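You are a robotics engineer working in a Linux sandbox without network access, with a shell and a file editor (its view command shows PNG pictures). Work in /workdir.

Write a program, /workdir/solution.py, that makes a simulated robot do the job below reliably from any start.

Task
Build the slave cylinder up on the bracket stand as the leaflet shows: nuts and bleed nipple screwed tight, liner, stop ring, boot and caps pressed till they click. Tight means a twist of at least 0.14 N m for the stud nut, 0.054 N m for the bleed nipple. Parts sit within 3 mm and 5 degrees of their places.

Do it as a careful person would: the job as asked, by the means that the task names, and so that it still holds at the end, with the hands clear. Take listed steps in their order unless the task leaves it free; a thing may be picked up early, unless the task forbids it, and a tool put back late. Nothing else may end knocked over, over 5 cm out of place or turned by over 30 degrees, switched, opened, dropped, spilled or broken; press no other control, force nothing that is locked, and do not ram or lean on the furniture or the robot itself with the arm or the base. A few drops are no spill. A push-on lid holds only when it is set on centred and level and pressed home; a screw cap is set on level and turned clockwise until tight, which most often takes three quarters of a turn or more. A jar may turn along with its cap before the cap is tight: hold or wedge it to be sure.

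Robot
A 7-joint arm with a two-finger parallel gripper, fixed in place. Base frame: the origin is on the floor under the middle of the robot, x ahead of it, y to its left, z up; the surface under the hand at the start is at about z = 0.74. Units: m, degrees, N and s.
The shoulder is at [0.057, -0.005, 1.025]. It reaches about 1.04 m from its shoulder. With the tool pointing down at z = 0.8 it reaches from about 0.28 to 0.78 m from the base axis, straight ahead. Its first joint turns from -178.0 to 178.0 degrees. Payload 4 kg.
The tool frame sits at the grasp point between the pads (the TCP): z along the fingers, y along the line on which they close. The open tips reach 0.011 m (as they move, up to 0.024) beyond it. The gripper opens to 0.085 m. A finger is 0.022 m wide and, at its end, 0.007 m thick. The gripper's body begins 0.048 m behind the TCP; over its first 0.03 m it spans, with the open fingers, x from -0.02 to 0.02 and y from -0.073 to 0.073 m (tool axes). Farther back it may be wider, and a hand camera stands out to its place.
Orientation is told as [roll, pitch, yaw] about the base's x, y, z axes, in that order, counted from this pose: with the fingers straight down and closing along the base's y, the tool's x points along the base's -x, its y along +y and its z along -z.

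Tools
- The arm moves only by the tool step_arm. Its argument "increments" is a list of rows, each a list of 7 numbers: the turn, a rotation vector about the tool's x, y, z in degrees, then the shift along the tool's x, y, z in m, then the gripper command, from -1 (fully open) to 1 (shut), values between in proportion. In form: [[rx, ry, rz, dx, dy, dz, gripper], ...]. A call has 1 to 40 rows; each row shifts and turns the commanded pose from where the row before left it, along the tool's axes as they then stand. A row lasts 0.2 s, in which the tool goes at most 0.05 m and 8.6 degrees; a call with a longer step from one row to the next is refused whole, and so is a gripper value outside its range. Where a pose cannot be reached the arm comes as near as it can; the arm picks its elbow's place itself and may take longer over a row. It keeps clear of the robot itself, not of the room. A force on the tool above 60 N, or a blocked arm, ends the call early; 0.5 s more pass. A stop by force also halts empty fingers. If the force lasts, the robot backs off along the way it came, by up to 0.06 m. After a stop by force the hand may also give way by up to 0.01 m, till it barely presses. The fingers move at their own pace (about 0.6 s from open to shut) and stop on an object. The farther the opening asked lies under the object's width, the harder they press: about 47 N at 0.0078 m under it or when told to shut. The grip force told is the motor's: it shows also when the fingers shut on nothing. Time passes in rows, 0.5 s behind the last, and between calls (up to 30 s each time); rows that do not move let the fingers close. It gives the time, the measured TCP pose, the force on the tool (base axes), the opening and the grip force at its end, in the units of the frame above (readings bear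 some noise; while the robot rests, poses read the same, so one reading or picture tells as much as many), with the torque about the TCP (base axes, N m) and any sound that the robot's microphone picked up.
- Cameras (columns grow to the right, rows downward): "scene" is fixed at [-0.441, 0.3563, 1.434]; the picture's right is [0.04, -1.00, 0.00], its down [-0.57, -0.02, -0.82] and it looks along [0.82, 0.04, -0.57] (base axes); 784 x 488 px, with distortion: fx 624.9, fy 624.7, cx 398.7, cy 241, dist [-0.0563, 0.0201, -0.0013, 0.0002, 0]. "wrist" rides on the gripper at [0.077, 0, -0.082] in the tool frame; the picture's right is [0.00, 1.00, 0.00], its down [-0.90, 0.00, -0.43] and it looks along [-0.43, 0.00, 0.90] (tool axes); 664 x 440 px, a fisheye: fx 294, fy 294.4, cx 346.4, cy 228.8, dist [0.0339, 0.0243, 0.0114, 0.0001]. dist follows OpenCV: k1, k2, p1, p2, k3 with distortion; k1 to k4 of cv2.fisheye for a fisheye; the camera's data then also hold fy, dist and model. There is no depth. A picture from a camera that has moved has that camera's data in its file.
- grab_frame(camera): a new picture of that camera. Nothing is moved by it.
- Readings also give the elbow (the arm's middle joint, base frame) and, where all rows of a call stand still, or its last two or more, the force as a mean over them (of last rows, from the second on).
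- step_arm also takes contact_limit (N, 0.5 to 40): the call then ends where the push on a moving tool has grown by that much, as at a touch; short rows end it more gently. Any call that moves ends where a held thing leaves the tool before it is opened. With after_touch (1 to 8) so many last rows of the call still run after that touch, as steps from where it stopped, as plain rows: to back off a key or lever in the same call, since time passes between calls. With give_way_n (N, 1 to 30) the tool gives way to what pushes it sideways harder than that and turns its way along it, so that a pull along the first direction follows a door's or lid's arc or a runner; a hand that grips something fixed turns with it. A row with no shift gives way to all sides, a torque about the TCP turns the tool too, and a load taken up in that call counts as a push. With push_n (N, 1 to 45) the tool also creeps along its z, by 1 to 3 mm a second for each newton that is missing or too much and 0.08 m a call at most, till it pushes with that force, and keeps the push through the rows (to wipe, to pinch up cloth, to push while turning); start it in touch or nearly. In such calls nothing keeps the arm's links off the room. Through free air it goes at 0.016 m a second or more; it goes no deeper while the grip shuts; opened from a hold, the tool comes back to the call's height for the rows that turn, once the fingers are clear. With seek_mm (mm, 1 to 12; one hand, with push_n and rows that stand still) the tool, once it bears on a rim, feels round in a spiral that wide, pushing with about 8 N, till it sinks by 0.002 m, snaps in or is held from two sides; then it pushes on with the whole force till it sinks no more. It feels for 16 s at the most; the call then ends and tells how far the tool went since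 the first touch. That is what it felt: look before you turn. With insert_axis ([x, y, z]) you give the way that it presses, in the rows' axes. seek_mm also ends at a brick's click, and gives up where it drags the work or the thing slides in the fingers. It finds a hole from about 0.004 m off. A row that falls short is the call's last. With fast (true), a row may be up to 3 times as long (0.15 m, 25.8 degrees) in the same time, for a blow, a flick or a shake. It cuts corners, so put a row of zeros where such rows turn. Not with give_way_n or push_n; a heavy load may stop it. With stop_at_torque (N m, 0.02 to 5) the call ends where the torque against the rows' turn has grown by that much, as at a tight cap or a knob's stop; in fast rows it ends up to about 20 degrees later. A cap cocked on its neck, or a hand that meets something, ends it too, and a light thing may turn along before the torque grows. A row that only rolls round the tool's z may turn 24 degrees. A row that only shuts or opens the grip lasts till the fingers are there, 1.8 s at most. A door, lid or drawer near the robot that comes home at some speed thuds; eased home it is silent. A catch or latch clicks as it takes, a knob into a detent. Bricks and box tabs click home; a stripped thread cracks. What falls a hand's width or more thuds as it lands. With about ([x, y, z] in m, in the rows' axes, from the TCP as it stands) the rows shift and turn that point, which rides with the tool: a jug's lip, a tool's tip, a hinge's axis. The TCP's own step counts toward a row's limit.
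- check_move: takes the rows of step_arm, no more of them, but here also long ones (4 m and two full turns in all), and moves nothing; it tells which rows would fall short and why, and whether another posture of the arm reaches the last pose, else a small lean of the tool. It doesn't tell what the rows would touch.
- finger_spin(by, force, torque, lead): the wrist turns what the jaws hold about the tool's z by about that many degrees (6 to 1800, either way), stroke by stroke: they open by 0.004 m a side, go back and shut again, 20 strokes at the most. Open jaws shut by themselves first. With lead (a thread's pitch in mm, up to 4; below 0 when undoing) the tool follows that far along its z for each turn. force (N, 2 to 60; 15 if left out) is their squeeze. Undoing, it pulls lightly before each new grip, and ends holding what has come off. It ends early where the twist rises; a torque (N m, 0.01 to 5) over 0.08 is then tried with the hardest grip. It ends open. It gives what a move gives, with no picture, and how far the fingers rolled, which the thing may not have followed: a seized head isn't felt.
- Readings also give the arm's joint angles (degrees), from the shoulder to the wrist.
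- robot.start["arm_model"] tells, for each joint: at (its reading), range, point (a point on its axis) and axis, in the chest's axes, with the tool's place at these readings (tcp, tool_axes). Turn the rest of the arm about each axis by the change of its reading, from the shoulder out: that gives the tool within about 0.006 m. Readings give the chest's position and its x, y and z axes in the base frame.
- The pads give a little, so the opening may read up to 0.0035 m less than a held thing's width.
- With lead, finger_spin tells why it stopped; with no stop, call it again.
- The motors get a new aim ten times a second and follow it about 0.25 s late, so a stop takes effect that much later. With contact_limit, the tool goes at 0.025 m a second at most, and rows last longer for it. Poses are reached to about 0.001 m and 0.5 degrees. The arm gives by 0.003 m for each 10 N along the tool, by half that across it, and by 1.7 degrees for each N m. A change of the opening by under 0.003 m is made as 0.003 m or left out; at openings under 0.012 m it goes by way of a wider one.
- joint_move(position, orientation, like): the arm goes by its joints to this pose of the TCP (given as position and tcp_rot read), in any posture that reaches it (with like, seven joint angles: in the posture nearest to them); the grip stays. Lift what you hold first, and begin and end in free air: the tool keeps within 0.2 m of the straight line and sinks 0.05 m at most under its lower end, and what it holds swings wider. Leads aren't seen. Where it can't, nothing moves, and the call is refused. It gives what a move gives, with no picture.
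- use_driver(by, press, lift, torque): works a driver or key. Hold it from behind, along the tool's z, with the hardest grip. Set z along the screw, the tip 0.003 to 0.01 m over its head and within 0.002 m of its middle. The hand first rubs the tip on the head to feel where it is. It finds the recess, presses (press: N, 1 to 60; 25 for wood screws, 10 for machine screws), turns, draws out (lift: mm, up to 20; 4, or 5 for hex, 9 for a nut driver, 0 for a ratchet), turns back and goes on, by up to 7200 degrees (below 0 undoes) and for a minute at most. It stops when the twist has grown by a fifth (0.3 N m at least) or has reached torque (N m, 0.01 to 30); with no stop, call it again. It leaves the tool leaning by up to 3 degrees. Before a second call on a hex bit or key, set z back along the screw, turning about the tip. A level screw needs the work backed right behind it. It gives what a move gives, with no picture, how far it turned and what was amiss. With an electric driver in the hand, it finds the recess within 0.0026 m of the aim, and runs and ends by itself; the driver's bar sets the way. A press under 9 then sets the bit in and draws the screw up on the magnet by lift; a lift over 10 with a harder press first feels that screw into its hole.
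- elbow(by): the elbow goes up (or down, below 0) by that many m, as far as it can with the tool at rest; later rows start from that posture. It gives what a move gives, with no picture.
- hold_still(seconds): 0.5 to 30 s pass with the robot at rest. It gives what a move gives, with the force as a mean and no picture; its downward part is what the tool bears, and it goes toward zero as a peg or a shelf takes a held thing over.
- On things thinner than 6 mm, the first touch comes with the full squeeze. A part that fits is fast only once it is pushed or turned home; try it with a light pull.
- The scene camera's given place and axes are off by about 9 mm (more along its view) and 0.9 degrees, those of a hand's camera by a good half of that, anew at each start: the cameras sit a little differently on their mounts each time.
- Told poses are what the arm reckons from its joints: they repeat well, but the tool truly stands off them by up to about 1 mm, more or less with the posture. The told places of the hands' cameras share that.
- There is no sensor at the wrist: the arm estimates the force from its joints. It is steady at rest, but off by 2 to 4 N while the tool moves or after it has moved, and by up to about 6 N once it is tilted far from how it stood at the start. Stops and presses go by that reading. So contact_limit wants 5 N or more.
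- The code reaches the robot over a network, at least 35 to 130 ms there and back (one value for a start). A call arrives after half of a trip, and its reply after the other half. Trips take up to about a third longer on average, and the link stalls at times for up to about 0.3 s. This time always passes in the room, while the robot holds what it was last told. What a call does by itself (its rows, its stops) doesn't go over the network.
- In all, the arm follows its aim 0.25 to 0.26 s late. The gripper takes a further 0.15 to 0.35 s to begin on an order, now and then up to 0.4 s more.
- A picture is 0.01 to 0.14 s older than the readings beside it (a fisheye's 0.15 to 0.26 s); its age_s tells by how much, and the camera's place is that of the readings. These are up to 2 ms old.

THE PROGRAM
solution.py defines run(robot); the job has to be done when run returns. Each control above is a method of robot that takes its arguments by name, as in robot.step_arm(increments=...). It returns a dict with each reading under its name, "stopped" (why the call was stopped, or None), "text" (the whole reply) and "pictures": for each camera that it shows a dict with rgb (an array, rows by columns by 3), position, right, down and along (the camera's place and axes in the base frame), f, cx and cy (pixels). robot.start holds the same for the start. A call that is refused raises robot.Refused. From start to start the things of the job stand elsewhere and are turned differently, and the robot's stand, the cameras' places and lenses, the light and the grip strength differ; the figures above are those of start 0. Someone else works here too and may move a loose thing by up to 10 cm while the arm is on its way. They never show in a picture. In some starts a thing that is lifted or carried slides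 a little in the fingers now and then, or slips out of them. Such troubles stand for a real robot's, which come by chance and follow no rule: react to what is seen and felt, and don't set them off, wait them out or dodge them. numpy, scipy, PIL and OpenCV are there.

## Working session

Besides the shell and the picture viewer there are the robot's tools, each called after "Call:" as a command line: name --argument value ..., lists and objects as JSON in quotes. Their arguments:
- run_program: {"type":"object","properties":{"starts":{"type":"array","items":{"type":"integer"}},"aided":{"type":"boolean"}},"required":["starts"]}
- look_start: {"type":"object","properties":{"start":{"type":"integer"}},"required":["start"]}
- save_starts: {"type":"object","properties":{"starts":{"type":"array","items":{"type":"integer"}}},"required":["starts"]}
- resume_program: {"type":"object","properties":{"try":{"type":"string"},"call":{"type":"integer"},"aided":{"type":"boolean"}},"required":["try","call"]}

Start 0 reads:
t: 0.0
position: [0.5207, 0.0393, 1.0224]
tcp_rot: [0.0, -0.1, -0.1]
ft_force: [-0.1, -0.1, 0.0]
ft_torque: [0.03, -0.04, 0.01]
finger_gap: 0.0852
grasp_force: 0.1
joint angles: [-29.3, 33.1, -58.3, 81.7, 28.1, 80.5, 150.7]
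elbow: [0.2521, -0.1181, 1.38]
chest position: [-0.0002, 0.0, 1.0247]
chest axes: [[1.0, 0.0, 0.0], [0.0, 1.0, 0.0], [0.0, 0.0, 1.0]]
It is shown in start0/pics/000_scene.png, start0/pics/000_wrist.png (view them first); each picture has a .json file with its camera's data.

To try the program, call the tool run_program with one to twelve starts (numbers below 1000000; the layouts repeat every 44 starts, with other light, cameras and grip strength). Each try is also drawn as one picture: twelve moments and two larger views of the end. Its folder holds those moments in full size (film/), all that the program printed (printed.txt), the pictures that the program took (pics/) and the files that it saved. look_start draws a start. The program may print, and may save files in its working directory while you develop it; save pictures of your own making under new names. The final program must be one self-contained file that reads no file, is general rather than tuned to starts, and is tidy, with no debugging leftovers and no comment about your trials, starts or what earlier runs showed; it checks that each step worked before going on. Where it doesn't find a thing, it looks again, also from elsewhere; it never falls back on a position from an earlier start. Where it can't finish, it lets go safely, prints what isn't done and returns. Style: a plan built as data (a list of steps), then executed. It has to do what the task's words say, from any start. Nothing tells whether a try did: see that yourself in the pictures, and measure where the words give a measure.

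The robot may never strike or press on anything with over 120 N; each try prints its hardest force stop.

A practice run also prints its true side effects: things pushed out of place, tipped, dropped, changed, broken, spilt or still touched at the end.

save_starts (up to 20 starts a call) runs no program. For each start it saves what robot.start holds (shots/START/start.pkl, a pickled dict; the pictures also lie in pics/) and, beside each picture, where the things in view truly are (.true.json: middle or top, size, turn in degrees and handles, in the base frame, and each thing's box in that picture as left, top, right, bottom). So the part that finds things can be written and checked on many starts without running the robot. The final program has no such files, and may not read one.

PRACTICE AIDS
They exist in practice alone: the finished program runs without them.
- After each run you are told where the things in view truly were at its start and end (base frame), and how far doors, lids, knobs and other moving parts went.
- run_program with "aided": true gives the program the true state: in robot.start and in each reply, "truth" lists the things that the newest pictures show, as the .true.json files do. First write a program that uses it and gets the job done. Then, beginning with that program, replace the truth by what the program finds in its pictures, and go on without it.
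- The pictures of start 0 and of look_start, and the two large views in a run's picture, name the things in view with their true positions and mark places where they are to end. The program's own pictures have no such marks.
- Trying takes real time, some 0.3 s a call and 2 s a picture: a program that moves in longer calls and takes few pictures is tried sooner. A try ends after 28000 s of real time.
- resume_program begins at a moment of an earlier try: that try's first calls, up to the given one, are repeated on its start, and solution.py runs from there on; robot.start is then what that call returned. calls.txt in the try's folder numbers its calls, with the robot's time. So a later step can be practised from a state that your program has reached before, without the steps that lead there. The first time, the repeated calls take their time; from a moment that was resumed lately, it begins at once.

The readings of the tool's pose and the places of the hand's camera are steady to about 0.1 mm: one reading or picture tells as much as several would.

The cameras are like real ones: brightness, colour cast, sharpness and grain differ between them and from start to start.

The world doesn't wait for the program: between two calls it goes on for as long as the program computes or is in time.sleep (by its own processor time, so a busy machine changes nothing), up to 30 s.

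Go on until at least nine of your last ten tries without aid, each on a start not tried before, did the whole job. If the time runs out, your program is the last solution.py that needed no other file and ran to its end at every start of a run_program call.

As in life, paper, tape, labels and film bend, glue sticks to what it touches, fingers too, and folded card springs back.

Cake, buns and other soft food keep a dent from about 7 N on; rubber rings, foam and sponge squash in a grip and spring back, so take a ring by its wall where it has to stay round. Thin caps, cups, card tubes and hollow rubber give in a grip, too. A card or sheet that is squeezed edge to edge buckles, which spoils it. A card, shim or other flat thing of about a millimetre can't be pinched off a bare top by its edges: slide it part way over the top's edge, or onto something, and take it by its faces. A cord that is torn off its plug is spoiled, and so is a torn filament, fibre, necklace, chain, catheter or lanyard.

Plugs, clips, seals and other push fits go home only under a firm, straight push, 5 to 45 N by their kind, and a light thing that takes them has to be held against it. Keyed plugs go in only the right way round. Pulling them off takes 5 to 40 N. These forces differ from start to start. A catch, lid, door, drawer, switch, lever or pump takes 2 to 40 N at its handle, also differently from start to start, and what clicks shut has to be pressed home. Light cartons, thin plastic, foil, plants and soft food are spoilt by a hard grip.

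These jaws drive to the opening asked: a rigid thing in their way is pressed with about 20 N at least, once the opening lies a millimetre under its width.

```bash
cd /workdir; ls -laR . | head -50; for f in start0/pics/*.json; do echo $f; cat $f; echo; done; nproc; free -g; python3 -V; pip list 2>/dev/null
```

```text
.:
total 16
drwxr-xr-x  4 agent agent 4096 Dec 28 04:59 .
drwxr-xr-x 22 root  root  4096 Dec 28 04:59 ..
drwxr-xr-x  2 agent agent 4096 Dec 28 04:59 pics
drwxr-xr-x  3 agent agent 4096 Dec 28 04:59 start0

./pics:
total 8
drwxr-xr-x 2 agent agent 4096 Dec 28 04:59 .
drwxr-xr-x 4 agent agent 4096 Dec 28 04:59 ..

./start0:
total 12
drwxr-xr-x 3 agent agent 4096 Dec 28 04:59 .
drwxr-xr-x 4 agent agent 4096 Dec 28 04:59 ..
drwxr-xr-x 2 agent agent 4096 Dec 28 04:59 pics

./start0/pics:
total 900
drwxr-xr-x 2 agent agent   4096 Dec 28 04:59 .
drwxr-xr-x 3 agent agent   4096 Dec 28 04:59 ..
-rw-r--r-- 1 agent agent    276 Jan  1  1970 000_scene.json
-rw-r--r-- 1 agent agent 514299 Jan  1  1970 000_scene.png
-rw-r--r-- 1 agent agent    271 Jan  1  1970 000_wrist.json
-rw-r--r-- 1 agent agent 387030 Jan  1  1970 000_wrist.png
start0/pics/000_scene.json
{"position": [-0.441, 0.3563, 1.434], "right": [0.0426, -0.9991, 0.0], "down": [-0.5668, -0.0242, -0.8235], "along": [0.8227, 0.0351, -0.5673], "f": 624.9, "cx": 398.7, "cy": 241.0, "fy": 624.7, "dist": [-0.0563, 0.0201, -0.0013, 0.0002, 0], "model": "radial", "age_s": 0.025}
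start0/pics/000_wrist.json
{"position": [0.4439, 0.0394, 1.1043], "right": [0.0021, 1.0, -0.0004], "down": [0.9018, -0.0017, 0.4321], "along": [0.4321, -0.0013, -0.9018], "f": 294.0, "cx": 346.4, "cy": 228.8, "fy": 294.4, "dist": [0.0339, 0.0243, 0.0114, 0.0001], "model": "fisheye", "age_s": 0.21}
2
               total        used        free      shared  buff/cache   available
Mem:               3           0           3           0           0           3
Swap:              0           0           0
Python 3.13.15
```

View /workdir/start0/pics/000_scene.png

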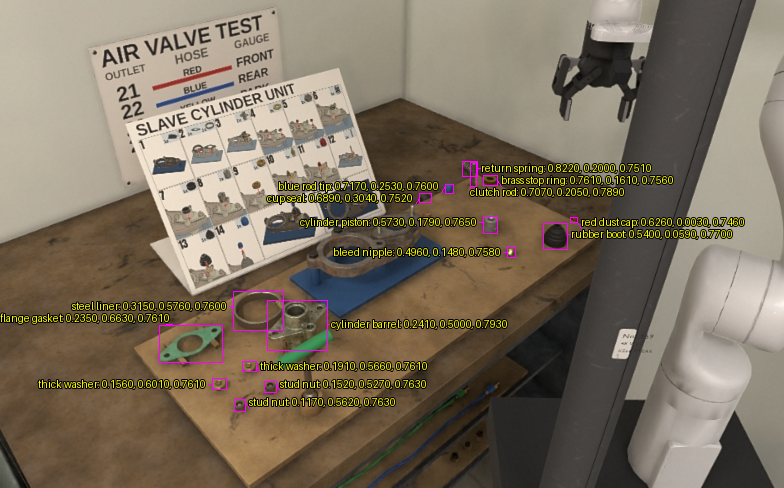

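View /workdir/start0/pics/000_wrist.png

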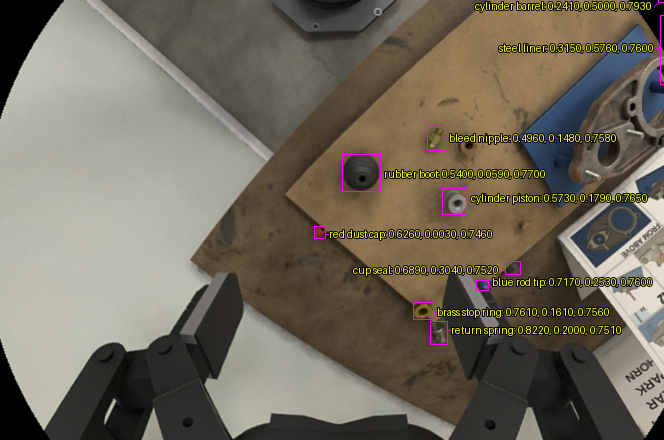

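Call:
save_starts --starts '[0,1,2,3,4,5,6,7,8,9,10,11,12,13,14,15,16,17,18,19]'

```text
shots/0: start.pkl, pics/000_scene.true.json, pics/000_wrist.true.json
shots/1: start.pkl, pics/000_scene.true.json, pics/000_wrist.true.json
shots/2: start.pkl, pics/000_scene.true.json, pics/000_wrist.true.json
shots/3: start.pkl, pics/000_scene.true.json, pics/000_wrist.true.json
shots/4: start.pkl, pics/000_scene.true.json, pics/000_wrist.true.json
shots/5: start.pkl, pics/000_scene.true.json, pics/000_wrist.true.json
shots/6: start.pkl, pics/000_scene.true.json, pics/000_wrist.true.json
shots/7: start.pkl, pics/000_scene.true.json, pics/000_wrist.true.json
shots/8: start.pkl, pics/000_scene.true.json, pics/000_wrist.true.json
shots/9: start.pkl, pics/000_scene.true.json, pics/000_wrist.true.json
shots/10: start.pkl, pics/000_scene.true.json, pics/000_wrist.true.json
shots/11: start.pkl, pics/000_scene.true.json, pics/000_wrist.true.json
shots/12: start.pkl, pics/000_scene.true.json, pics/000_wrist.true.json
shots/13: start.pkl, pics/000_scene.true.json, pics/000_wrist.true.json
shots/14: start.pkl, pics/000_scene.true.json, pics/000_wrist.true.json
shots/15: start.pkl, pics/000_scene.true.json, pics/000_wrist.true.json
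shots/16: start.pkl, pics/000_scene.true.json, pics/000_wrist.true.json
shots/17: start.pkl, pics/000_scene.true.json, pics/000_wrist.true.json
shots/18: start.pkl, pics/000_scene.true.json, pics/000_wrist.true.json
shots/19: start.pkl, pics/000_scene.true.json, pics/000_wrist.true.json
```

Call:
look_start --start 1

```text
t: 0.0
position: [0.2721, 0.3707, 1.074]
tcp_rot: [0.0, 0.0, 0.0]
ft_force: [-0.1, 0.1, 0.1]
ft_torque: [0.01, 0.04, -0.03]
finger_gap: 0.0852
grasp_force: 0.1
joint angles: [58.6, 16.1, -2.0, 82.3, 0.6, 81.7, 119.4]
elbow: [0.1249, 0.0971, 1.4291]
chest position: [0.0001, 0.0001, 1.0248]
chest axes: [[1.0, 0.0, 0.0], [0.0, 1.0, 0.0], [0.0, 0.0, 1.0]]
pictures: runs/002_start1/pics/000_scene.png, runs/002_start1/pics/000_wrist.png
```

```bash
cd /workdir; cat shots/0/pics/000_scene.true.json | python3 -m json.tool --compact | head -c 9000; echo; python3 -c "
import pickle
d=pickle.load(open('shots/0/start.pkl','rb'))
for k,v in d.items():
    if k=='pictures':
        for c,p in v.items(): print(c,{a:(b if a!='rgb' else b.shape) for a,b in p.items()})
    else: print(k,v)
"; ls shots/0/pics; python3 -c "import cv2,scipy,numpy;print(cv2.__version__,scipy.__version__,numpy.__version__)"; python3 -c "help('modules')" 2>/dev/null | tail -90; which gcc g++ cc clang
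```

```text
{"time_s":0.0,"things":[{"name":"flange gasket","centre":[0.235,0.663,0.761],"size":[0.102,0.05,0.002],"yaw":-45.0,"tilt":0,"foot_top_z":[0.76,0.761],"box":[159,325,222,362]},{"name":"cylinder barrel","centre":[0.241,0.5,0.793],"size":[0.101,0.091,0.082],"yaw":-45.0,"tilt":0,"foot_top_z":[0.752,0.834],"box":[267,300,327,350]},{"name":"thick washer","centre":[0.156,0.601,0.761],"size":[0.019,0.019,0.002],"yaw":-45.0,"tilt":0,"foot_top_z":[0.76,0.762],"box":[212,378,226,389]},{"name":"thick washer","centre":[0.191,0.566,0.761],"size":[0.019,0.019,0.002],"yaw":-45.0,"tilt":0,"foot_top_z":[0.76,0.762],"box":[242,361,256,371]},{"name":"return spring","centre":[0.822,0.2,0.751],"size":[0.024,0.024,0.034],"yaw":111.0,"tilt":90,"foot_top_z":[0.735,0.768],"box":[462,161,477,176]},{"name":"cup seal","centre":[0.689,0.304,0.752],"size":[0.025,0.025,0.01],"yaw":180.0,"tilt":47,"foot_top_z":[0.736,0.768],"box":[419,193,431,202]},{"name":"cylinder piston","centre":[0.573,0.179,0.765],"size":[0.025,0.025,0.026],"yaw":171.0,"tilt":0,"foot_top_z":[0.752,0.778],"box":[483,216,497,233]},{"name":"clutch rod","centre":[0.707,0.205,0.789],"size":[0.008,0.008,0.074],"yaw":-45.0,"tilt":0,"foot_top_z":[0.752,0.826],"box":[470,162,476,186]},{"name":"steel liner","centre":[0.315,0.576,0.76],"size":[0.08,0.08,0.016],"yaw":-45.0,"tilt":0,"foot_top_z":[0.752,0.768],"box":[233,291,283,330]},{"name":"stud nut","centre":[0.117,0.562,0.763],"size":[0.013,0.015,0.006],"yaw":-45.0,"tilt":0,"foot_top_z":[0.76,0.766],"box":[234,399,245,411]},{"name":"stud nut","centre":[0.152,0.527,0.763],"size":[0.013,0.015,0.006],"yaw":-45.0,"tilt":0,"foot_top_z":[0.76,0.766],"box":[264,381,276,392]},{"name":"brass stop ring","centre":[0.761,0.161,0.756],"size":[0.029,0.029,0.009],"yaw":-23.0,"tilt":0,"foot_top_z":[0.752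,0.761],"box":[483,175,497,185]},{"name":"bleed nipple","centre":[0.496,0.148,0.758],"size":[0.014,0.012,0.028],"yaw":66.0,"tilt":90,"foot_top_z":[0.752,0.764],"box":[507,246,515,257]},{"name":"red dust cap","centre":[0.626,0.003,0.746],"size":[0.013,0.013,0.012],"yaw":-139.0,"tilt":88,"foot_top_z":[0.738,0.755],"box":[570,217,577,222]},{"name":"rubber boot","centre":[0.54,0.059,0.77],"size":[0.044,0.044,0.036],"yaw":70.0,"tilt":0,"foot_top_z":[0.752,0.788],"box":[543,223,567,249]},{"name":"blue rod tip","centre":[0.717,0.253,0.76],"size":[0.016,0.016,0.016],"yaw":-113.0,"tilt":0,"foot_top_z":[0.752,0.768],"box":[445,184,453,193]}]}

stopped None
text t: 0.0
position: [0.5207, 0.0393, 1.0224]
tcp_rot: [0.0, -0.1, -0.1]
ft_force: [-0.1, -0.1, 0.0]
ft_torque: [0.03, -0.04, 0.01]
finger_gap: 0.0852
grasp_force: 0.1
joint angles: [-29.3, 33.1, -58.3, 81.7, 28.1, 80.5, 150.7]
elbow: [0.2521, -0.1181, 1.38]
chest position: [-0.0002, 0.0, 1.0247]
chest axes: [[1.0, 0.0, 0.0], [0.0, 1.0, 0.0], [0.0, 0.0, 1.0]]
t 0.0
position [0.5207, 0.0393, 1.0224]
tcp_rot [0.0, -0.1, -0.1]
ft_force [-0.1, -0.1, 0.0]
ft_torque [0.03, -0.04, 0.01]
finger_gap 0.0852
grasp_force 0.1
joint angles [-29.3, 33.1, -58.3, 81.7, 28.1, 80.5, 150.7]
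elbow [0.2521, -0.1181, 1.38]
chest position [-0.0002, 0.0, 1.0247]
chest axes [[1.0, 0.0, 0.0], [0.0, 1.0, 0.0], [0.0, 0.0, 1.0]]
scene {'position': array([-0.441 ,  0.3563,  1.434 ]), 'right': array([ 0.0426, -0.9991,  0.    ]), 'down': array([-0.5668, -0.0242, -0.8235]), 'along': array([ 0.8227,  0.0351, -0.5673]), 'f': 624.9, 'cx': 398.7, 'cy': 241.0, 'fy': 624.7, 'dist': array([-0.0563,  0.0201, -0.0013,  0.0002,  0.    ]), 'model': 'radial', 'age_s': 0.025, 'rgb': (488, 784, 3)}
wrist {'position': array([0.4439, 0.0394, 1.1043]), 'right': array([ 2.1e-03,  1.0e+00, -4.0e-04]), 'down': array([ 0.9018, -0.0017,  0.4321]), 'along': array([ 0.4321, -0.0013, -0.9018]), 'f': 294.0, 'cx': 346.4, 'cy': 228.8, 'fy': 294.4, 'dist': array([0.0339, 0.0243, 0.0114, 0.0001]), 'model': 'fisheye', 'age_s': 0.21, 'rgb': (440, 664, 3)}
arm_model {'at': [-29.35, 33.08, -58.29, 81.73, 28.11, 80.51, 150.71], 'range': [[-175.0, 175.0], [-126.0, 126.0], [-175.0, 175.0], [2.0, 145.0], [-175.0, 175.0], [-117.0, 117.0], [-175.0, 175.0]], 'point': [[0.06, 0.0, -0.1284], [0.0574, -0.0047, 0.0], [0.1543, -0.0665, 0.1763], [0.2521, -0.1177, 0.3555], [0.4292, -0.0121, 0.3244], [0.5204, 0.0391, 0.3071], [0.5205, 0.0393, 0.1397]], 'axis': [[0.0, 0.0, 1.0], [0.4901, 0.8717, 0.0], [-0.4758, 0.2675, -0.8379], [-0.3638, 0.8075, 0.4644], [-0.8609, -0.4818, 0.1634], [-0.4885, 0.8726, -0.0006], [-0.0016, -0.0002, 1.0]], 'slides': [False, False, False, False, False, False, False], 'tcp': [0.5208, 0.0393, -0.0024], 'tool_axes': [[-1.0, 0.0009, -0.0016], [0.0009, 1.0, 0.0002], [0.0016, 0.0002, -1.0]]}
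000_scene.json
000_scene.png
000_scene.true.json
000_wrist.json
000_wrist.png
000_wrist.true.json
4.12.0 1.16.1 2.3.5

Please wait a moment while I gather a list of all available modules...

OpenGL              _stat               fcntl               readline
PIL                 _statistics         filecmp             reprlib
__future__          _string             fileinput           resource
__hello__           _strptime           fnmatch             rlcompleter
__phello__          _struct             fractions           robot_link
_abc                _suggestions        fsspec              runpy
_aix_support        _symtable           ftplib              sched
_android_support    _sysconfig          functools           scipy
_apple_support      _sysconfigdata__linux_x86_64-linux-gnu gc                  secrets
_ast                _testbuffer         genericpath         select
_asyncio            _testcapi           getopt              selectors
_bisect             _testclinic         getpass             shelve
_blake2             _testclinic_limited gettext             shlex
_bz2                _testexternalinspection glfw                shutil
_codecs             _testimportmultiple glob                signal
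_codecs_cn          _testinternalcapi   graphlib            site
_codecs_hk          _testlimitedcapi    grp                 smtplib
_codecs_iso2022     _testmultiphase     gzip                socket
_codecs_jp          _testsinglephase    hashlib             socketserver
_codecs_kr          _thread             heapq               sqlite3
_codecs_tw          _threading_local    hmac                sre_compile
_collections        _tokenize           html                sre_constants
_collections_abc    _tracemalloc        http                sre_parse
_colorize           _typing             idlelib             ssl
_compat_pickle      _uuid               imaplib             stat
_compression        _warnings           importlib           statistics
_contextvars        _weakref            importlib_resources string
_csv                _weakrefset         inspect             stringprep
_ctypes             _xxtestfuzz         io                  struct
_ctypes_test        _zoneinfo           ipaddress           subprocess
_curses             abc                 itertools           symtable
_curses_panel       absl                json                sys
_datetime           antigravity         keyword             sysconfig
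_dbm                argparse            linecache           syslog
_decimal            array               locale              tabnanny
_elementtree        ast                 logging             tarfile
_functools          asyncio             lzma                tempfile
_gdbm               atexit              mailbox             termios
_hashlib            base64              marshal             test
_heapq              bdb                 math                textwrap
_imp                binascii            mimetypes           this
_interpchannels     bisect              mmap                threading
_interpqueues       builtins            modulefinder        time
_interpreters       bz2                 mujoco              timeit
_io                 cProfile            multiprocessing     tkinter
_ios_support        calendar            netrc               token
_json               cmath               ntpath              tokenize
_locale             cmd                 nturl2path          tomllib
_lsprof             code                numbers             trace
_lzma               codecs              numpy               traceback
_markupbase         codeop              opcode              tracemalloc
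_md5                collections         operator            tty
_multibytecodec     colorsys            optparse            turtle
_multiprocessing    compileall          os                  turtledemo
_opcode             concurrent          pathlib             types
_opcode_metadata    configparser        pdb                 typing
_operator           contextlib          pickle              typing_extensions
_osx_support        contextvars         pickletools         unicodedata
_pickle             copy                pkgutil             unittest
_posixshmem         copyreg             platform            urllib
_posixsubprocess    csv                 plistlib            uuid
_py_abc             ctypes              poplib              venv
_pydatetime         curses              posix               warnings
_pydecimal          cv2                 posixpath           wave
_pyio               dataclasses         pprint              weakref
_pylong             datetime            profile             webbrowser
_pyrepl             dbm                 pstats              wsgiref
_queue              decimal             pty                 xml
_random             difflib             pwd                 xmlrpc
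_sha1               dis                 py_compile          xxlimited
_sha2               doctest             pyclbr              xxlimited_35
_sha3               email               pydoc               xxsubtype
_signal             encodings           pydoc_data          zipapp
_sitebuiltins       ensurepip           pyexpat             zipfile
_socket             enum                queue               zipimport
_sqlite3            errno               quopri              zipp
_sre                etils               random              zlib
_ssl                faulthandler        re                  zoneinfo

Enter any module name to get more help.  Or, type "modules spam" to search
for modules whose name or summary contain the string "spam".
which: no gcc in (/usr/local/sbin:/usr/local/bin:/usr/sbin:/usr/bin:/sbin:/bin)
which: no g++ in (/usr/local/sbin:/usr/local/bin:/usr/sbin:/usr/bin:/sbin:/bin)
which: no cc in (/usr/local/sbin:/usr/local/bin:/usr/sbin:/usr/bin:/sbin:/bin)
which: no clang in (/usr/local/sbin:/usr/local/bin:/usr/sbin:/usr/bin:/sbin:/bin)
```

View /workdir/runs/002_start1/pics/000_scene.png

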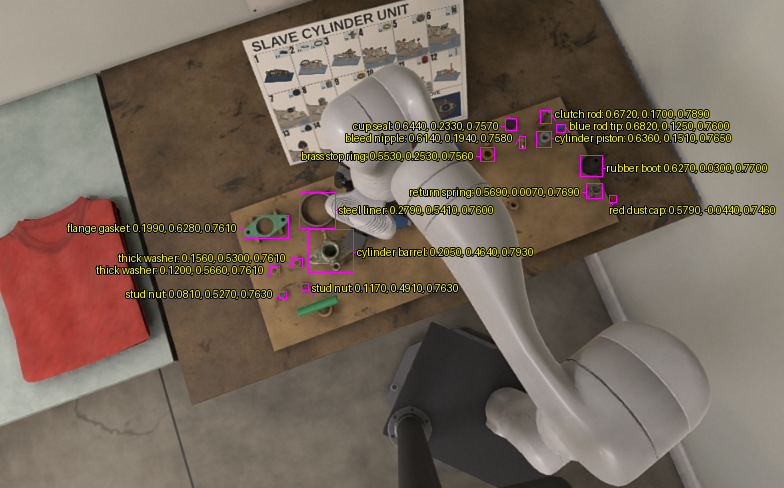

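View /workdir/runs/002_start1/pics/000_wrist.png

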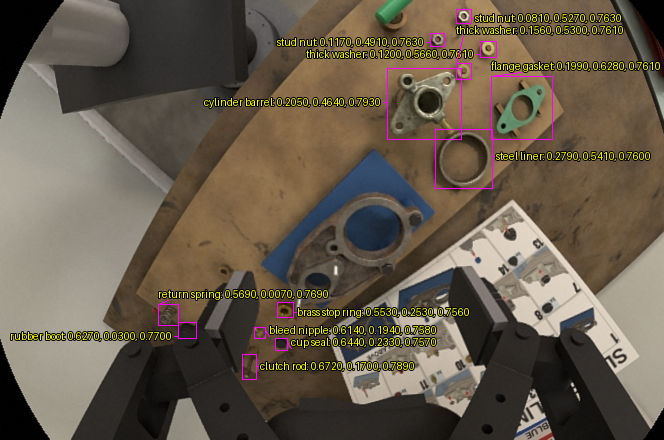

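Call:
save_starts --starts '[20,21,22,23,24,25,26,27,28,29,30,31]'

```text
shots/20: start.pkl, pics/000_scene.true.json, pics/000_wrist.true.json
shots/21: start.pkl, pics/000_scene.true.json, pics/000_wrist.true.json
shots/22: start.pkl, pics/000_scene.true.json, pics/000_wrist.true.json
shots/23: start.pkl, pics/000_scene.true.json, pics/000_wrist.true.json
shots/24: start.pkl, pics/000_scene.true.json, pics/000_wrist.true.json
shots/25: start.pkl, pics/000_scene.true.json, pics/000_wrist.true.json
shots/26: start.pkl, pics/000_scene.true.json, pics/000_wrist.true.json
shots/27: start.pkl, pics/000_scene.true.json, pics/000_wrist.true.json
shots/28: start.pkl, pics/000_scene.true.json, pics/000_wrist.true.json
shots/29: start.pkl, pics/000_scene.true.json, pics/000_wrist.true.json
shots/30: start.pkl, pics/000_scene.true.json, pics/000_wrist.true.json
shots/31: start.pkl, pics/000_scene.true.json, pics/000_wrist.true.json
```

```bash
cd /workdir; cat > show_truth.py <<'E'
import json,sys,pickle
for s in map(int,sys.argv[1:]):
    d=pickle.load(open(f'shots/{s}/start.pkl','rb'))
    print('=== start',s,d['position'],d['tcp_rot'],d['joint angles'],d['pictures']['scene']['position'], d['chest position'])
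    th={}
    for c in('scene','wrist'):
        for t in json.load(open(f'shots/{s}/pics/000_{c}.true.json'))['things']:
            th[(t['name'],tuple(t.get('centre',t.get('top',[]))))]=t
    for k in sorted(th):
        t=th[k]; print('  ',{a:b for a,b in t.items() if a!='box'})
E
python3 show_truth.py 0 1 2 3 4 5 | sed "s/'//g"
python3 - <<'E'
from PIL import Image
for k in range(2):
    im=Image.new('RGB',(784*3,488*3))
    for i in range(9):
        im.paste(Image.open(f'/workdir/shots/{k*9+i}/pics/000_scene.png'),((i%3)*784,(i//3)*488))
    im.save(f'/workdir/pics/m{k}.png')
E
```

```text
=== start 0 [0.5207, 0.0393, 1.0224] [0.0, -0.1, -0.1] [-29.3, 33.1, -58.3, 81.7, 28.1, 80.5, 150.7] [-0.441   0.3563  1.434 ] [-0.0002, 0.0, 1.0247]
   {name: bleed nipple, centre: [0.496, 0.148, 0.758], size: [0.014, 0.012, 0.028], yaw: 66.0, tilt: 90, foot_top_z: [0.752, 0.764]}
   {name: blue rod tip, centre: [0.717, 0.253, 0.76], size: [0.016, 0.016, 0.016], yaw: -113.0, tilt: 0, foot_top_z: [0.752, 0.768]}
   {name: brass stop ring, centre: [0.761, 0.161, 0.756], size: [0.029, 0.029, 0.009], yaw: -23.0, tilt: 0, foot_top_z: [0.752, 0.761]}
   {name: clutch rod, centre: [0.707, 0.205, 0.789], size: [0.008, 0.008, 0.074], yaw: -45.0, tilt: 0, foot_top_z: [0.752, 0.826]}
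   {name: cup seal, centre: [0.689, 0.304, 0.752], size: [0.025, 0.025, 0.01], yaw: 180.0, tilt: 47, foot_top_z: [0.736, 0.768]}
   {name: cylinder barrel, centre: [0.241, 0.5, 0.793], size: [0.101, 0.091, 0.082], yaw: -45.0, tilt: 0, foot_top_z: [0.752, 0.834]}
   {name: cylinder piston, centre: [0.573, 0.179, 0.765], size: [0.025, 0.025, 0.026], yaw: 171.0, tilt: 0, foot_top_z: [0.752, 0.778]}
   {name: flange gasket, centre: [0.235, 0.663, 0.761], size: [0.102, 0.05, 0.002], yaw: -45.0, tilt: 0, foot_top_z: [0.76, 0.761]}
   {name: red dust cap, centre: [0.626, 0.003, 0.746], size: [0.013, 0.013, 0.012], yaw: -139.0, tilt: 88, foot_top_z: [0.738, 0.755]}
   {name: return spring, centre: [0.822, 0.2, 0.751], size: [0.024, 0.024, 0.034], yaw: 111.0, tilt: 90, foot_top_z: [0.735, 0.768]}
   {name: rubber boot, centre: [0.54, 0.059, 0.77], size: [0.044, 0.044, 0.036], yaw: 70.0, tilt: 0, foot_top_z: [0.752, 0.788]}
   {name: steel liner, centre: [0.315, 0.576, 0.76], size: [0.08, 0.08, 0.016], yaw: -45.0, tilt: 0, foot_top_z: [0.752, 0.768]}
   {name: stud nut, centre: [0.117, 0.562, 0.763], size: [0.013, 0.015, 0.006], yaw: -45.0, tilt: 0, foot_top_z: [0.76, 0.766]}
   {name: stud nut, centre: [0.152, 0.527, 0.763], size: [0.013, 0.015, 0.006], yaw: -45.0, tilt: 0, foot_top_z: [0.76, 0.766]}
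   {name: thick washer, centre: [0.156, 0.601, 0.761], size: [0.019, 0.019, 0.002], yaw: -45.0, tilt: 0, foot_top_z: [0.76, 0.762]}
   {name: thick washer, centre: [0.191, 0.566, 0.761], size: [0.019, 0.019, 0.002], yaw: -45.0, tilt: 0, foot_top_z: [0.76, 0.762]}
=== start 1 [0.2721, 0.3707, 1.074] [0.0, 0.0, 0.0] [58.6, 16.1, -2.0, 82.3, 0.6, 81.7, 119.4] [0.0908 0.262  1.8068] [0.0001, 0.0001, 1.0248]
   {name: bleed nipple, centre: [0.614, 0.194, 0.758], size: [0.014, 0.012, 0.028], yaw: -57.0, tilt: 90, foot_top_z: [0.752, 0.764]}
   {name: blue rod tip, centre: [0.682, 0.125, 0.76], size: [0.016, 0.016, 0.016], yaw: -67.0, tilt: 0, foot_top_z: [0.752, 0.768]}
   {name: brass stop ring, centre: [0.553, 0.253, 0.756], size: [0.029, 0.029, 0.009], yaw: -135.0, tilt: 0, foot_top_z: [0.752, 0.761]}
   {name: clutch rod, centre: [0.672, 0.17, 0.789], size: [0.008, 0.008, 0.074], yaw: -45.0, tilt: 0, foot_top_z: [0.752, 0.826]}
   {name: cup seal, centre: [0.644, 0.233, 0.757], size: [0.025, 0.025, 0.01], yaw: -154.0, tilt: 0, foot_top_z: [0.752, 0.762]}
   {name: cylinder barrel, centre: [0.205, 0.464, 0.793], size: [0.101, 0.091, 0.082], yaw: -45.0, tilt: 0, foot_top_z: [0.752, 0.834]}
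   {name: cylinder piston, centre: [0.636, 0.151, 0.765], size: [0.025, 0.025, 0.026], yaw: -144.0, tilt: 0, foot_top_z: [0.752, 0.778]}
   {name: flange gasket, centre: [0.199, 0.628, 0.761], size: [0.102, 0.05, 0.002], yaw: -45.0, tilt: 0, foot_top_z: [0.76, 0.761]}
   {name: red dust cap, centre: [0.579, -0.044, 0.746], size: [0.013, 0.013, 0.012], yaw: 46.0, tilt: 88, foot_top_z: [0.738, 0.755]}
   {name: return spring, centre: [0.569, 0.007, 0.769], size: [0.024, 0.024, 0.034], yaw: 144.0, tilt: 0, foot_top_z: [0.752, 0.786]}
   {name: rubber boot, centre: [0.627, 0.03, 0.77], size: [0.044, 0.044, 0.036], yaw: 91.0, tilt: 0, foot_top_z: [0.752, 0.788]}
   {name: steel liner, centre: [0.279, 0.541, 0.76], size: [0.08, 0.08, 0.016], yaw: -45.0, tilt: 0, foot_top_z: [0.752, 0.768]}
   {name: stud nut, centre: [0.081, 0.527, 0.763], size: [0.013, 0.015, 0.006], yaw: -45.0, tilt: 0, foot_top_z: [0.76, 0.766]}
   {name: stud nut, centre: [0.117, 0.491, 0.763], size: [0.013, 0.015, 0.006], yaw: -45.0, tilt: 0, foot_top_z: [0.76, 0.766]}
   {name: thick washer, centre: [0.12, 0.566, 0.761], size: [0.019, 0.019, 0.002], yaw: -45.0, tilt: 0, foot_top_z: [0.76, 0.762]}
   {name: thick washer, centre: [0.156, 0.53, 0.761], size: [0.019, 0.019, 0.002], yaw: -45.0, tilt: 0, foot_top_z: [0.76, 0.762]}
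=== start 2 [0.2093, 0.3126, 1.1082] [0.0, 0.0, 0.1] [63.7, 4.5, -0.5, 90.3, 0.0, 85.1, 115.8] [-0.245   0.7402  1.5453] [-0.0001, 0.0001, 1.025]
   {name: bleed nipple, centre: [0.525, 0.293, 0.758], size: [0.014, 0.012, 0.028], yaw: -156.0, tilt: 90, foot_top_z: [0.752, 0.764]}
   {name: blue rod tip, centre: [0.727, 0.223, 0.748], size: [0.016, 0.016, 0.016], yaw: 46.0, tilt: 88, foot_top_z: [0.736, 0.759]}
   {name: brass stop ring, centre: [0.704, 0.287, 0.756], size: [0.029, 0.029, 0.009], yaw: -14.0, tilt: 0, foot_top_z: [0.752, 0.761]}
   {name: clutch rod, centre: [0.672, 0.311, 0.789], size: [0.008, 0.008, 0.074], yaw: -45.0, tilt: 0, foot_top_z: [0.752, 0.826]}
   {name: cup seal, centre: [0.588, 0.333, 0.757], size: [0.025, 0.025, 0.01], yaw: -65.0, tilt: 0, foot_top_z: [0.752, 0.762]}
   {name: cylinder barrel, centre: [0.205, 0.606, 0.793], size: [0.101, 0.091, 0.082], yaw: -45.0, tilt: 0, foot_top_z: [0.752, 0.834]}
   {name: cylinder piston, centre: [0.634, 0.181, 0.765], size: [0.025, 0.025, 0.026], yaw: 103.0, tilt: 0, foot_top_z: [0.752, 0.778]}
   {name: flange gasket, centre: [0.199, 0.769, 0.761], size: [0.102, 0.05, 0.002], yaw: -45.0, tilt: 0, foot_top_z: [0.76, 0.761]}
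   {name: red dust cap, centre: [0.515, 0.165, 0.758], size: [0.013, 0.013, 0.012], yaw: -25.0, tilt: 0, foot_top_z: [0.752, 0.764]}
   {name: return spring, centre: [0.53, 0.389, 0.769], size: [0.024, 0.024, 0.034], yaw: 60.0, tilt: 0, foot_top_z: [0.752, 0.786]}
   {name: rubber boot, centre: [0.657, 0.363, 0.77], size: [0.044, 0.044, 0.036], yaw: 149.0, tilt: 0, foot_top_z: [0.752, 0.788]}
   {name: steel liner, centre: [0.279, 0.682, 0.76], size: [0.08, 0.08, 0.016], yaw: -45.0, tilt: 0, foot_top_z: [0.752, 0.768]}
   {name: stud nut, centre: [0.081, 0.668, 0.763], size: [0.013, 0.015, 0.006], yaw: -45.0, tilt: 0, foot_top_z: [0.76, 0.766]}
   {name: stud nut, centre: [0.117, 0.633, 0.763], size: [0.013, 0.015, 0.006], yaw: -45.0, tilt: 0, foot_top_z: [0.76, 0.766]}
   {name: thick washer, centre: [0.12, 0.707, 0.761], size: [0.019, 0.019, 0.002], yaw: -45.0, tilt: 0, foot_top_z: [0.76, 0.762]}
   {name: thick washer, centre: [0.156, 0.672, 0.761], size: [0.019, 0.019, 0.002], yaw: -45.0, tilt: 0, foot_top_z: [0.76, 0.762]}
=== start 3 [0.076, 0.3682, 1.0793] [0.0, 0.0, 0.0] [86.8, 8.0, -0.6, 91.6, 0.1, 80.3, 92.6] [0.199  0.0767 1.8241] [-0.0, 0.0, 1.0248]
   {name: bleed nipple, centre: [0.601, 0.265, 0.758], size: [0.014, 0.012, 0.028], yaw: -110.0, tilt: 90, foot_top_z: [0.752, 0.764]}
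   {name: blue rod tip, centre: [0.636, 0.154, 0.76], size: [0.016, 0.016, 0.016], yaw: -76.0, tilt: 0, foot_top_z: [0.752, 0.768]}
   {name: brass stop ring, centre: [0.556, 0.282, 0.756], size: [0.029, 0.029, 0.009], yaw: 135.0, tilt: 0, foot_top_z: [0.752, 0.761]}
   {name: clutch rod, centre: [0.672, 0.17, 0.789], size: [0.008, 0.008, 0.074], yaw: -45.0, tilt: 0, foot_top_z: [0.752, 0.826]}
   {name: cup seal, centre: [0.517, 0.025, 0.757], size: [0.025, 0.025, 0.01], yaw: -139.0, tilt: 0, foot_top_z: [0.752, 0.762]}
   {name: cylinder barrel, centre: [0.205, 0.464, 0.793], size: [0.101, 0.091, 0.082], yaw: -45.0, tilt: 0, foot_top_z: [0.752, 0.834]}
   {name: cylinder piston, centre: [0.522, 0.189, 0.765], size: [0.025, 0.025, 0.026], yaw: -55.0, tilt: 0, foot_top_z: [0.752, 0.778]}
   {name: flange gasket, centre: [0.199, 0.628, 0.761], size: [0.102, 0.05, 0.002], yaw: -45.0, tilt: 0, foot_top_z: [0.76, 0.761]}
   {name: red dust cap, centre: [0.546, -0.073, 0.746], size: [0.013, 0.013, 0.012], yaw: -91.0, tilt: 0, foot_top_z: [0.74, 0.752]}
   {name: return spring, centre: [0.709, 0.184, 0.769], size: [0.024, 0.024, 0.034], yaw: 13.0, tilt: 0, foot_top_z: [0.752, 0.786]}
   {name: rubber boot, centre: [0.668, 0.072, 0.77], size: [0.044, 0.044, 0.036], yaw: -166.0, tilt: 0, foot_top_z: [0.752, 0.788]}
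   {name: steel liner, centre: [0.279, 0.541, 0.76], size: [0.08, 0.08, 0.016], yaw: -45.0, tilt: 0, foot_top_z: [0.752, 0.768]}
   {name: stud nut, centre: [0.081, 0.527, 0.763], size: [0.013, 0.015, 0.006], yaw: -45.0, tilt: 0, foot_top_z: [0.76, 0.766]}
   {name: stud nut, centre: [0.117, 0.491, 0.763], size: [0.013, 0.015, 0.006], yaw: -45.0, tilt: 0, foot_top_z: [0.76, 0.766]}
   {name: thick washer, centre: [0.12, 0.566, 0.761], size: [0.019, 0.019, 0.002], yaw: -45.0, tilt: 0, foot_top_z: [0.76, 0.762]}
   {name: thick washer, centre: [0.156, 0.53, 0.761], size: [0.019, 0.019, 0.002], yaw: -45.0, tilt: 0, foot_top_z: [0.76, 0.762]}
=== start 4 [0.3719, 0.2698, 1.027] [0.0, 0.0, 0.0] [31.8, 16.1, -11.7, 91.5, 3.3, 72.8, 135.9] [-0.4058  0.5464  1.3906] [0.0002, -0.0002, 1.0248]
   {name: bleed nipple, centre: [0.538, 0.044, 0.758], size: [0.014, 0.012, 0.028], yaw: -169.0, tilt: 90, foot_top_z: [0.752, 0.764]}
   {name: blue rod tip, centre: [0.764, 0.21, 0.76], size: [0.016, 0.016, 0.016], yaw: -11.0, tilt: 0, foot_top_z: [0.752, 0.768]}
   {name: brass stop ring, centre: [0.572, 0.295, 0.756], size: [0.029, 0.029, 0.009], yaw: 112.0, tilt: 0, foot_top_z: [0.752, 0.761]}
   {name: clutch rod, centre: [0.707, 0.205, 0.789], size: [0.008, 0.008, 0.074], yaw: -45.0, tilt: 0, foot_top_z: [0.752, 0.826]}
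   {name: cup seal, centre: [0.564, 0.071, 0.757], size: [0.025, 0.025, 0.01], yaw: -27.0, tilt: 0, foot_top_z: [0.752, 0.762]}
   {name: cylinder barrel, centre: [0.241, 0.5, 0.793], size: [0.101, 0.091, 0.082], yaw: -45.0, tilt: 0, foot_top_z: [0.752, 0.834]}
   {name: cylinder piston, centre: [0.624, 0.262, 0.765], size: [0.025, 0.025, 0.026], yaw: -148.0, tilt: 0, foot_top_z: [0.752, 0.778]}
   {name: flange gasket, centre: [0.235, 0.663, 0.761], size: [0.102, 0.05, 0.002], yaw: -45.0, tilt: 0, foot_top_z: [0.76, 0.761]}
   {name: red dust cap, centre: [0.605, 0.37, 0.758], size: [0.013, 0.013, 0.012], yaw: 133.0, tilt: 0, foot_top_z: [0.752, 0.764]}
   {name: return spring, centre: [0.576, 0.177, 0.769], size: [0.024, 0.024, 0.034], yaw: 24.0, tilt: 0, foot_top_z: [0.752, 0.786]}
   {name: rubber boot, centre: [0.691, 0.1, 0.77], size: [0.044, 0.044, 0.036], yaw: 149.0, tilt: 0, foot_top_z: [0.752, 0.788]}
   {name: steel liner, centre: [0.315, 0.576, 0.76], size: [0.08, 0.08, 0.016], yaw: -45.0, tilt: 0, foot_top_z: [0.752, 0.768]}
   {name: stud nut, centre: [0.117, 0.562, 0.763], size: [0.013, 0.015, 0.006], yaw: -45.0, tilt: 0, foot_top_z: [0.76, 0.766]}
   {name: stud nut, centre: [0.152, 0.527, 0.763], size: [0.013, 0.015, 0.006], yaw: -45.0, tilt: 0, foot_top_z: [0.76, 0.766]}
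   {name: thick washer, centre: [0.156, 0.601, 0.761], size: [0.019, 0.019, 0.002], yaw: -45.0, tilt: 0, foot_top_z: [0.76, 0.762]}
   {name: thick washer, centre: [0.191, 0.566, 0.761], size: [0.019, 0.019, 0.002], yaw: -45.0, tilt: 0, foot_top_z: [0.76, 0.762]}
=== start 5 [0.3695, 0.2738, 1.0806] [0.0, 0.0, -0.1] [34.3, 14.4, -9.3, 83.6, 2.3, 82.2, 136.3] [0.1814 0.0851 1.8001] [0.0, 0.0, 1.0246]
   {name: bleed nipple, centre: [0.564, 0.206, 0.758], size: [0.014, 0.012, 0.028], yaw: 151.0, tilt: 90, foot_top_z: [0.752, 0.764]}
   {name: blue rod tip, centre: [0.756, 0.224, 0.76], size: [0.016, 0.016, 0.016], yaw: 123.0, tilt: 0, foot_top_z: [0.752, 0.768]}
   {name: brass stop ring, centre: [0.61, 0.023, 0.756], size: [0.029, 0.029, 0.009], yaw: 133.0, tilt: 0, foot_top_z: [0.752, 0.761]}
   {name: clutch rod, centre: [0.707, 0.205, 0.789], size: [0.008, 0.008, 0.074], yaw: -45.0, tilt: 0, foot_top_z: [0.752, 0.826]}
   {name: cup seal, centre: [0.597, 0.269, 0.757], size: [0.025, 0.025, 0.01], yaw: -9.0, tilt: 0, foot_top_z: [0.752, 0.762]}
   {name: cylinder barrel, centre: [0.241, 0.5, 0.793], size: [0.101, 0.091, 0.082], yaw: -45.0, tilt: 0, foot_top_z: [0.752, 0.834]}
   {name: cylinder piston, centre: [0.668, 0.212, 0.765], size: [0.025, 0.025, 0.026], yaw: -119.0, tilt: 0, foot_top_z: [0.752, 0.778]}
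   {name: flange gasket, centre: [0.235, 0.663, 0.761], size: [0.102, 0.05, 0.002], yaw: -45.0, tilt: 0, foot_top_z: [0.76, 0.761]}
   {name: red dust cap, centre: [0.701, 0.036, 0.746], size: [0.013, 0.013, 0.012], yaw: -132.0, tilt: 90, foot_top_z: [0.737, 0.755]}
   {name: return spring, centre: [0.769, 0.182, 0.769], size: [0.024, 0.024, 0.034], yaw: 76.0, tilt: 0, foot_top_z: [0.752, 0.786]}
   {name: rubber boot, centre: [0.723, 0.154, 0.77], size: [0.044, 0.044, 0.036], yaw: 138.0, tilt: 0, foot_top_z: [0.752, 0.788]}
   {name: steel liner, centre: [0.315, 0.576, 0.76], size: [0.08, 0.08, 0.016], yaw: -45.0, tilt: 0, foot_top_z: [0.752, 0.768]}
   {name: stud nut, centre: [0.117, 0.562, 0.763], size: [0.013, 0.015, 0.006], yaw: -45.0, tilt: 0, foot_top_z: [0.76, 0.766]}
   {name: stud nut, centre: [0.152, 0.527, 0.763], size: [0.013, 0.015, 0.006], yaw: -45.0, tilt: 0, foot_top_z: [0.76, 0.766]}
   {name: thick washer, centre: [0.156, 0.601, 0.761], size: [0.019, 0.019, 0.002], yaw: -45.0, tilt: 0, foot_top_z: [0.76, 0.762]}
   {name: thick washer, centre: [0.191, 0.566, 0.761], size: [0.019, 0.019, 0.002], yaw: -45.0, tilt: 0, foot_top_z: [0.76, 0.762]}
```

View /workdir/pics/m0.png

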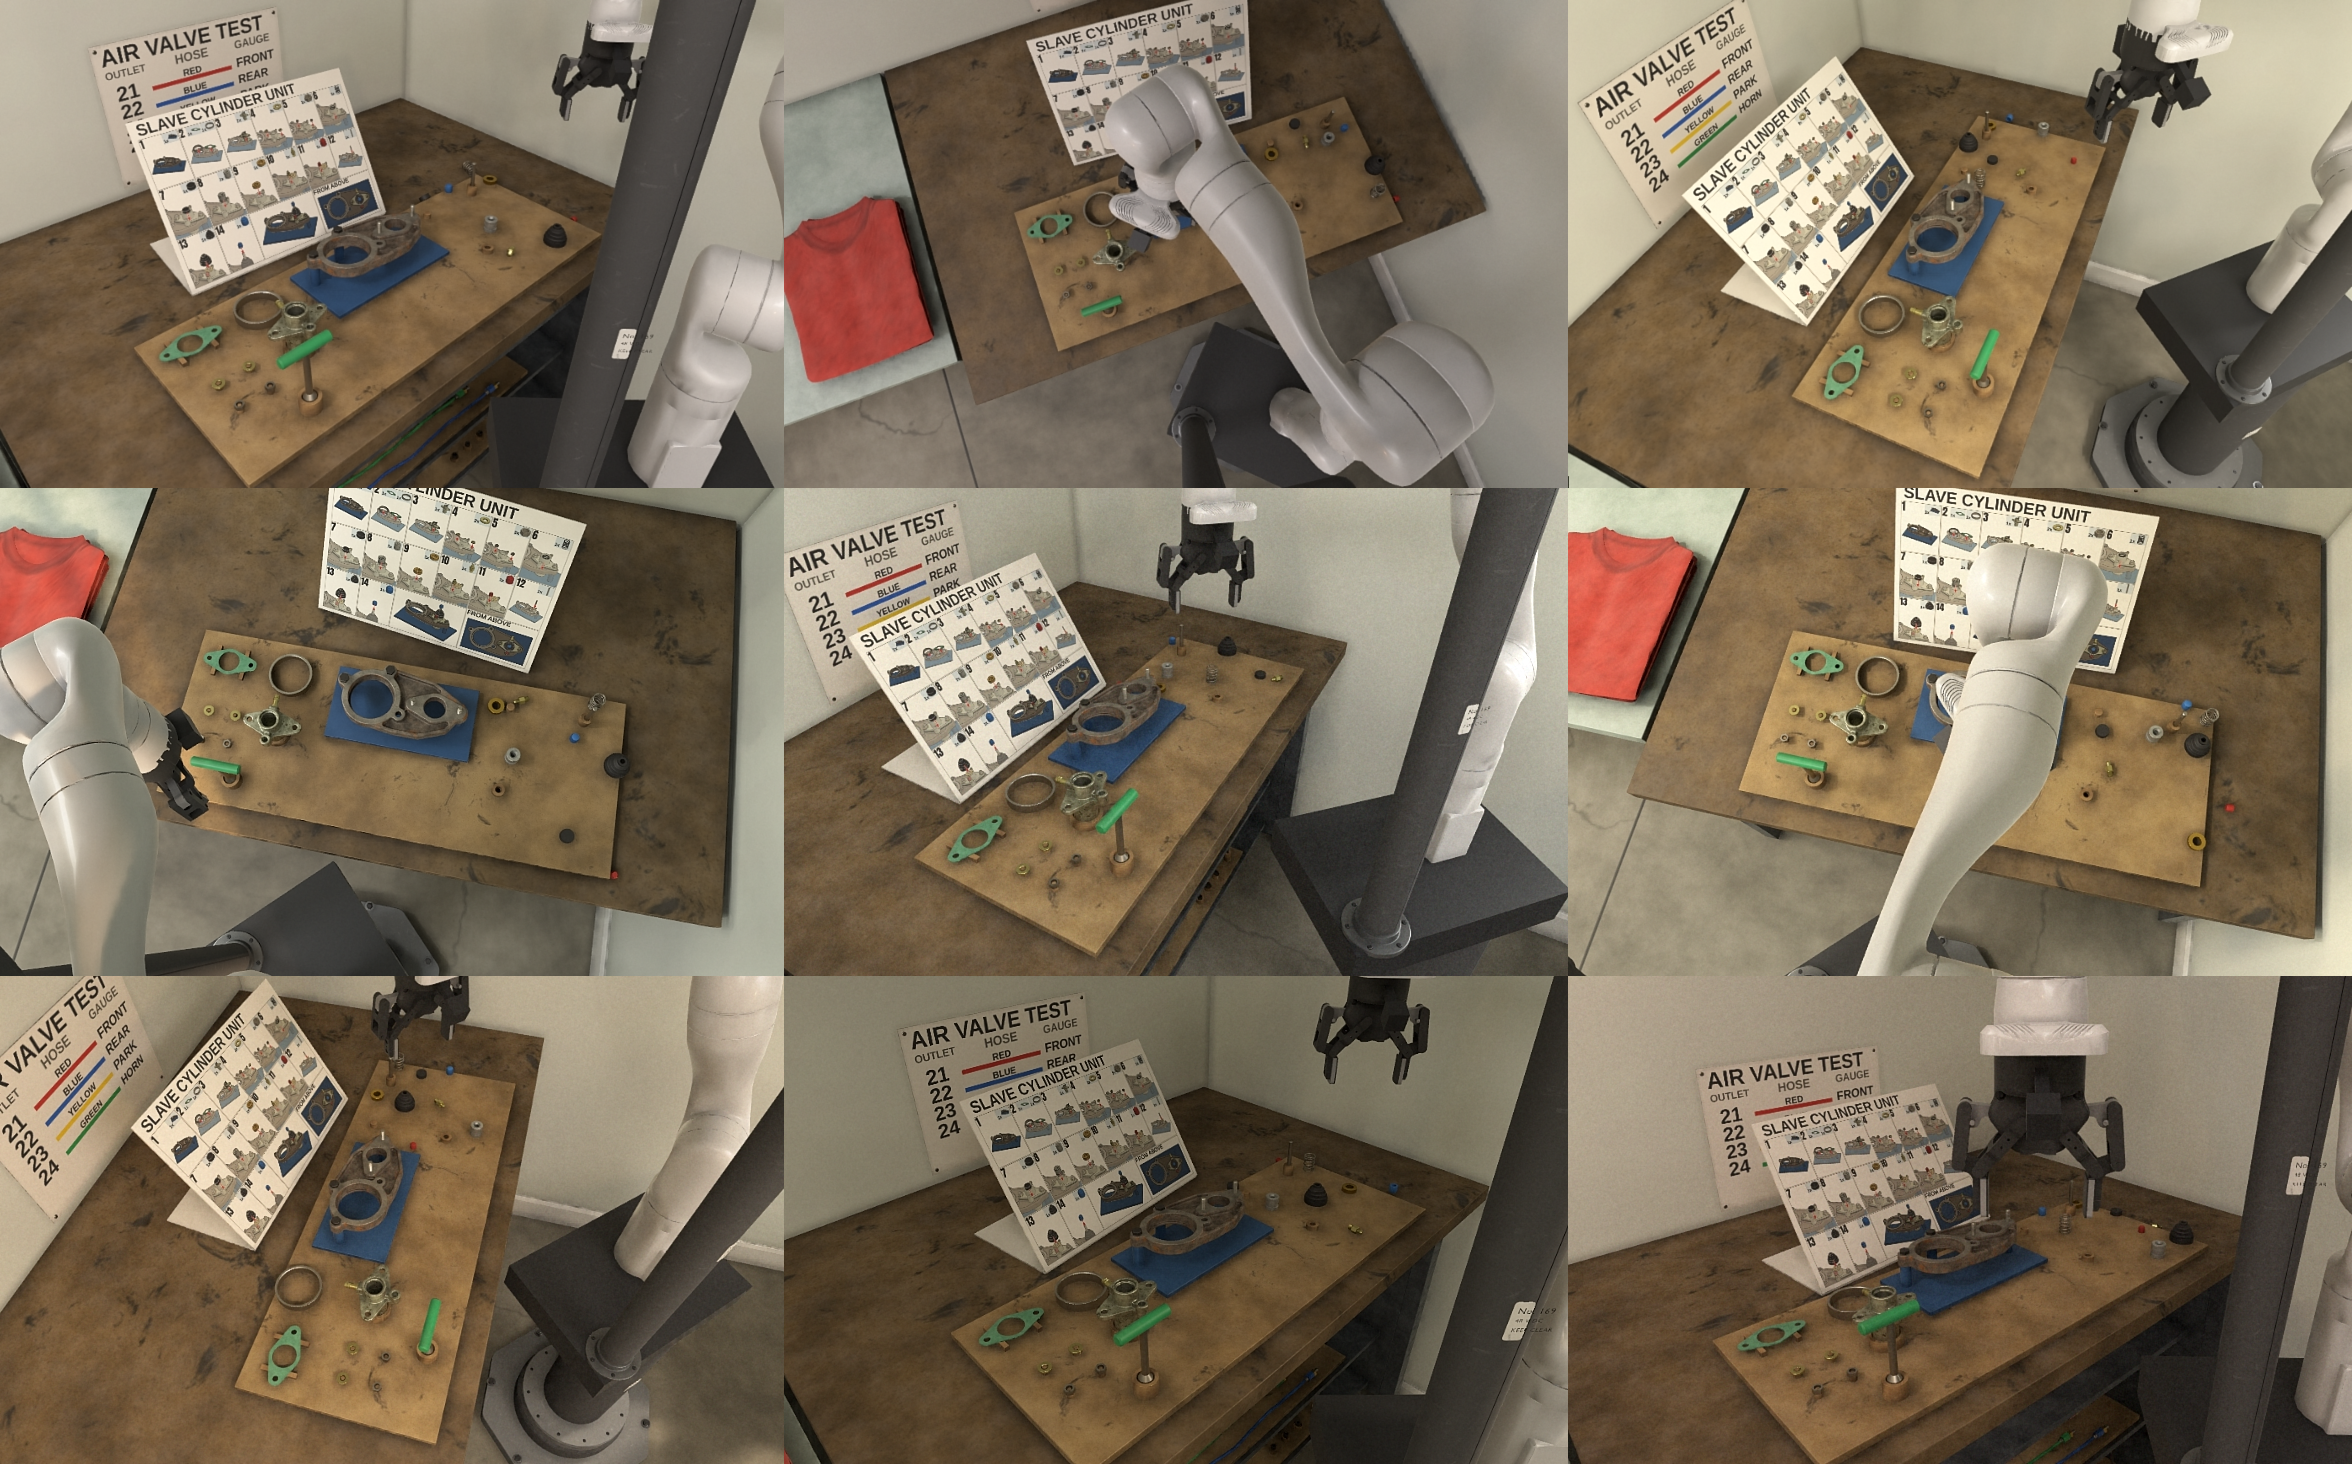

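Call:
save_starts --starts '[32,33,34,35,36,37,38,39,40,41,42,43]'

```text
shots/32: start.pkl, pics/000_scene.true.json, pics/000_wrist.true.json
shots/33: start.pkl, pics/000_scene.true.json, pics/000_wrist.true.json
shots/34: start.pkl, pics/000_scene.true.json, pics/000_wrist.true.json
shots/35: start.pkl, pics/000_scene.true.json, pics/000_wrist.true.json
shots/36: start.pkl, pics/000_scene.true.json, pics/000_wrist.true.json
shots/37: start.pkl, pics/000_scene.true.json, pics/000_wrist.true.json
shots/38: start.pkl, pics/000_scene.true.json, pics/000_wrist.true.json
shots/39: start.pkl, pics/000_scene.true.json, pics/000_wrist.true.json
shots/40: start.pkl, pics/000_scene.true.json, pics/000_wrist.true.json
shots/41: start.pkl, pics/000_scene.true.json, pics/000_wrist.true.json
shots/42: start.pkl, pics/000_scene.true.json, pics/000_wrist.true.json
shots/43: start.pkl, pics/000_scene.true.json, pics/000_wrist.true.json
```

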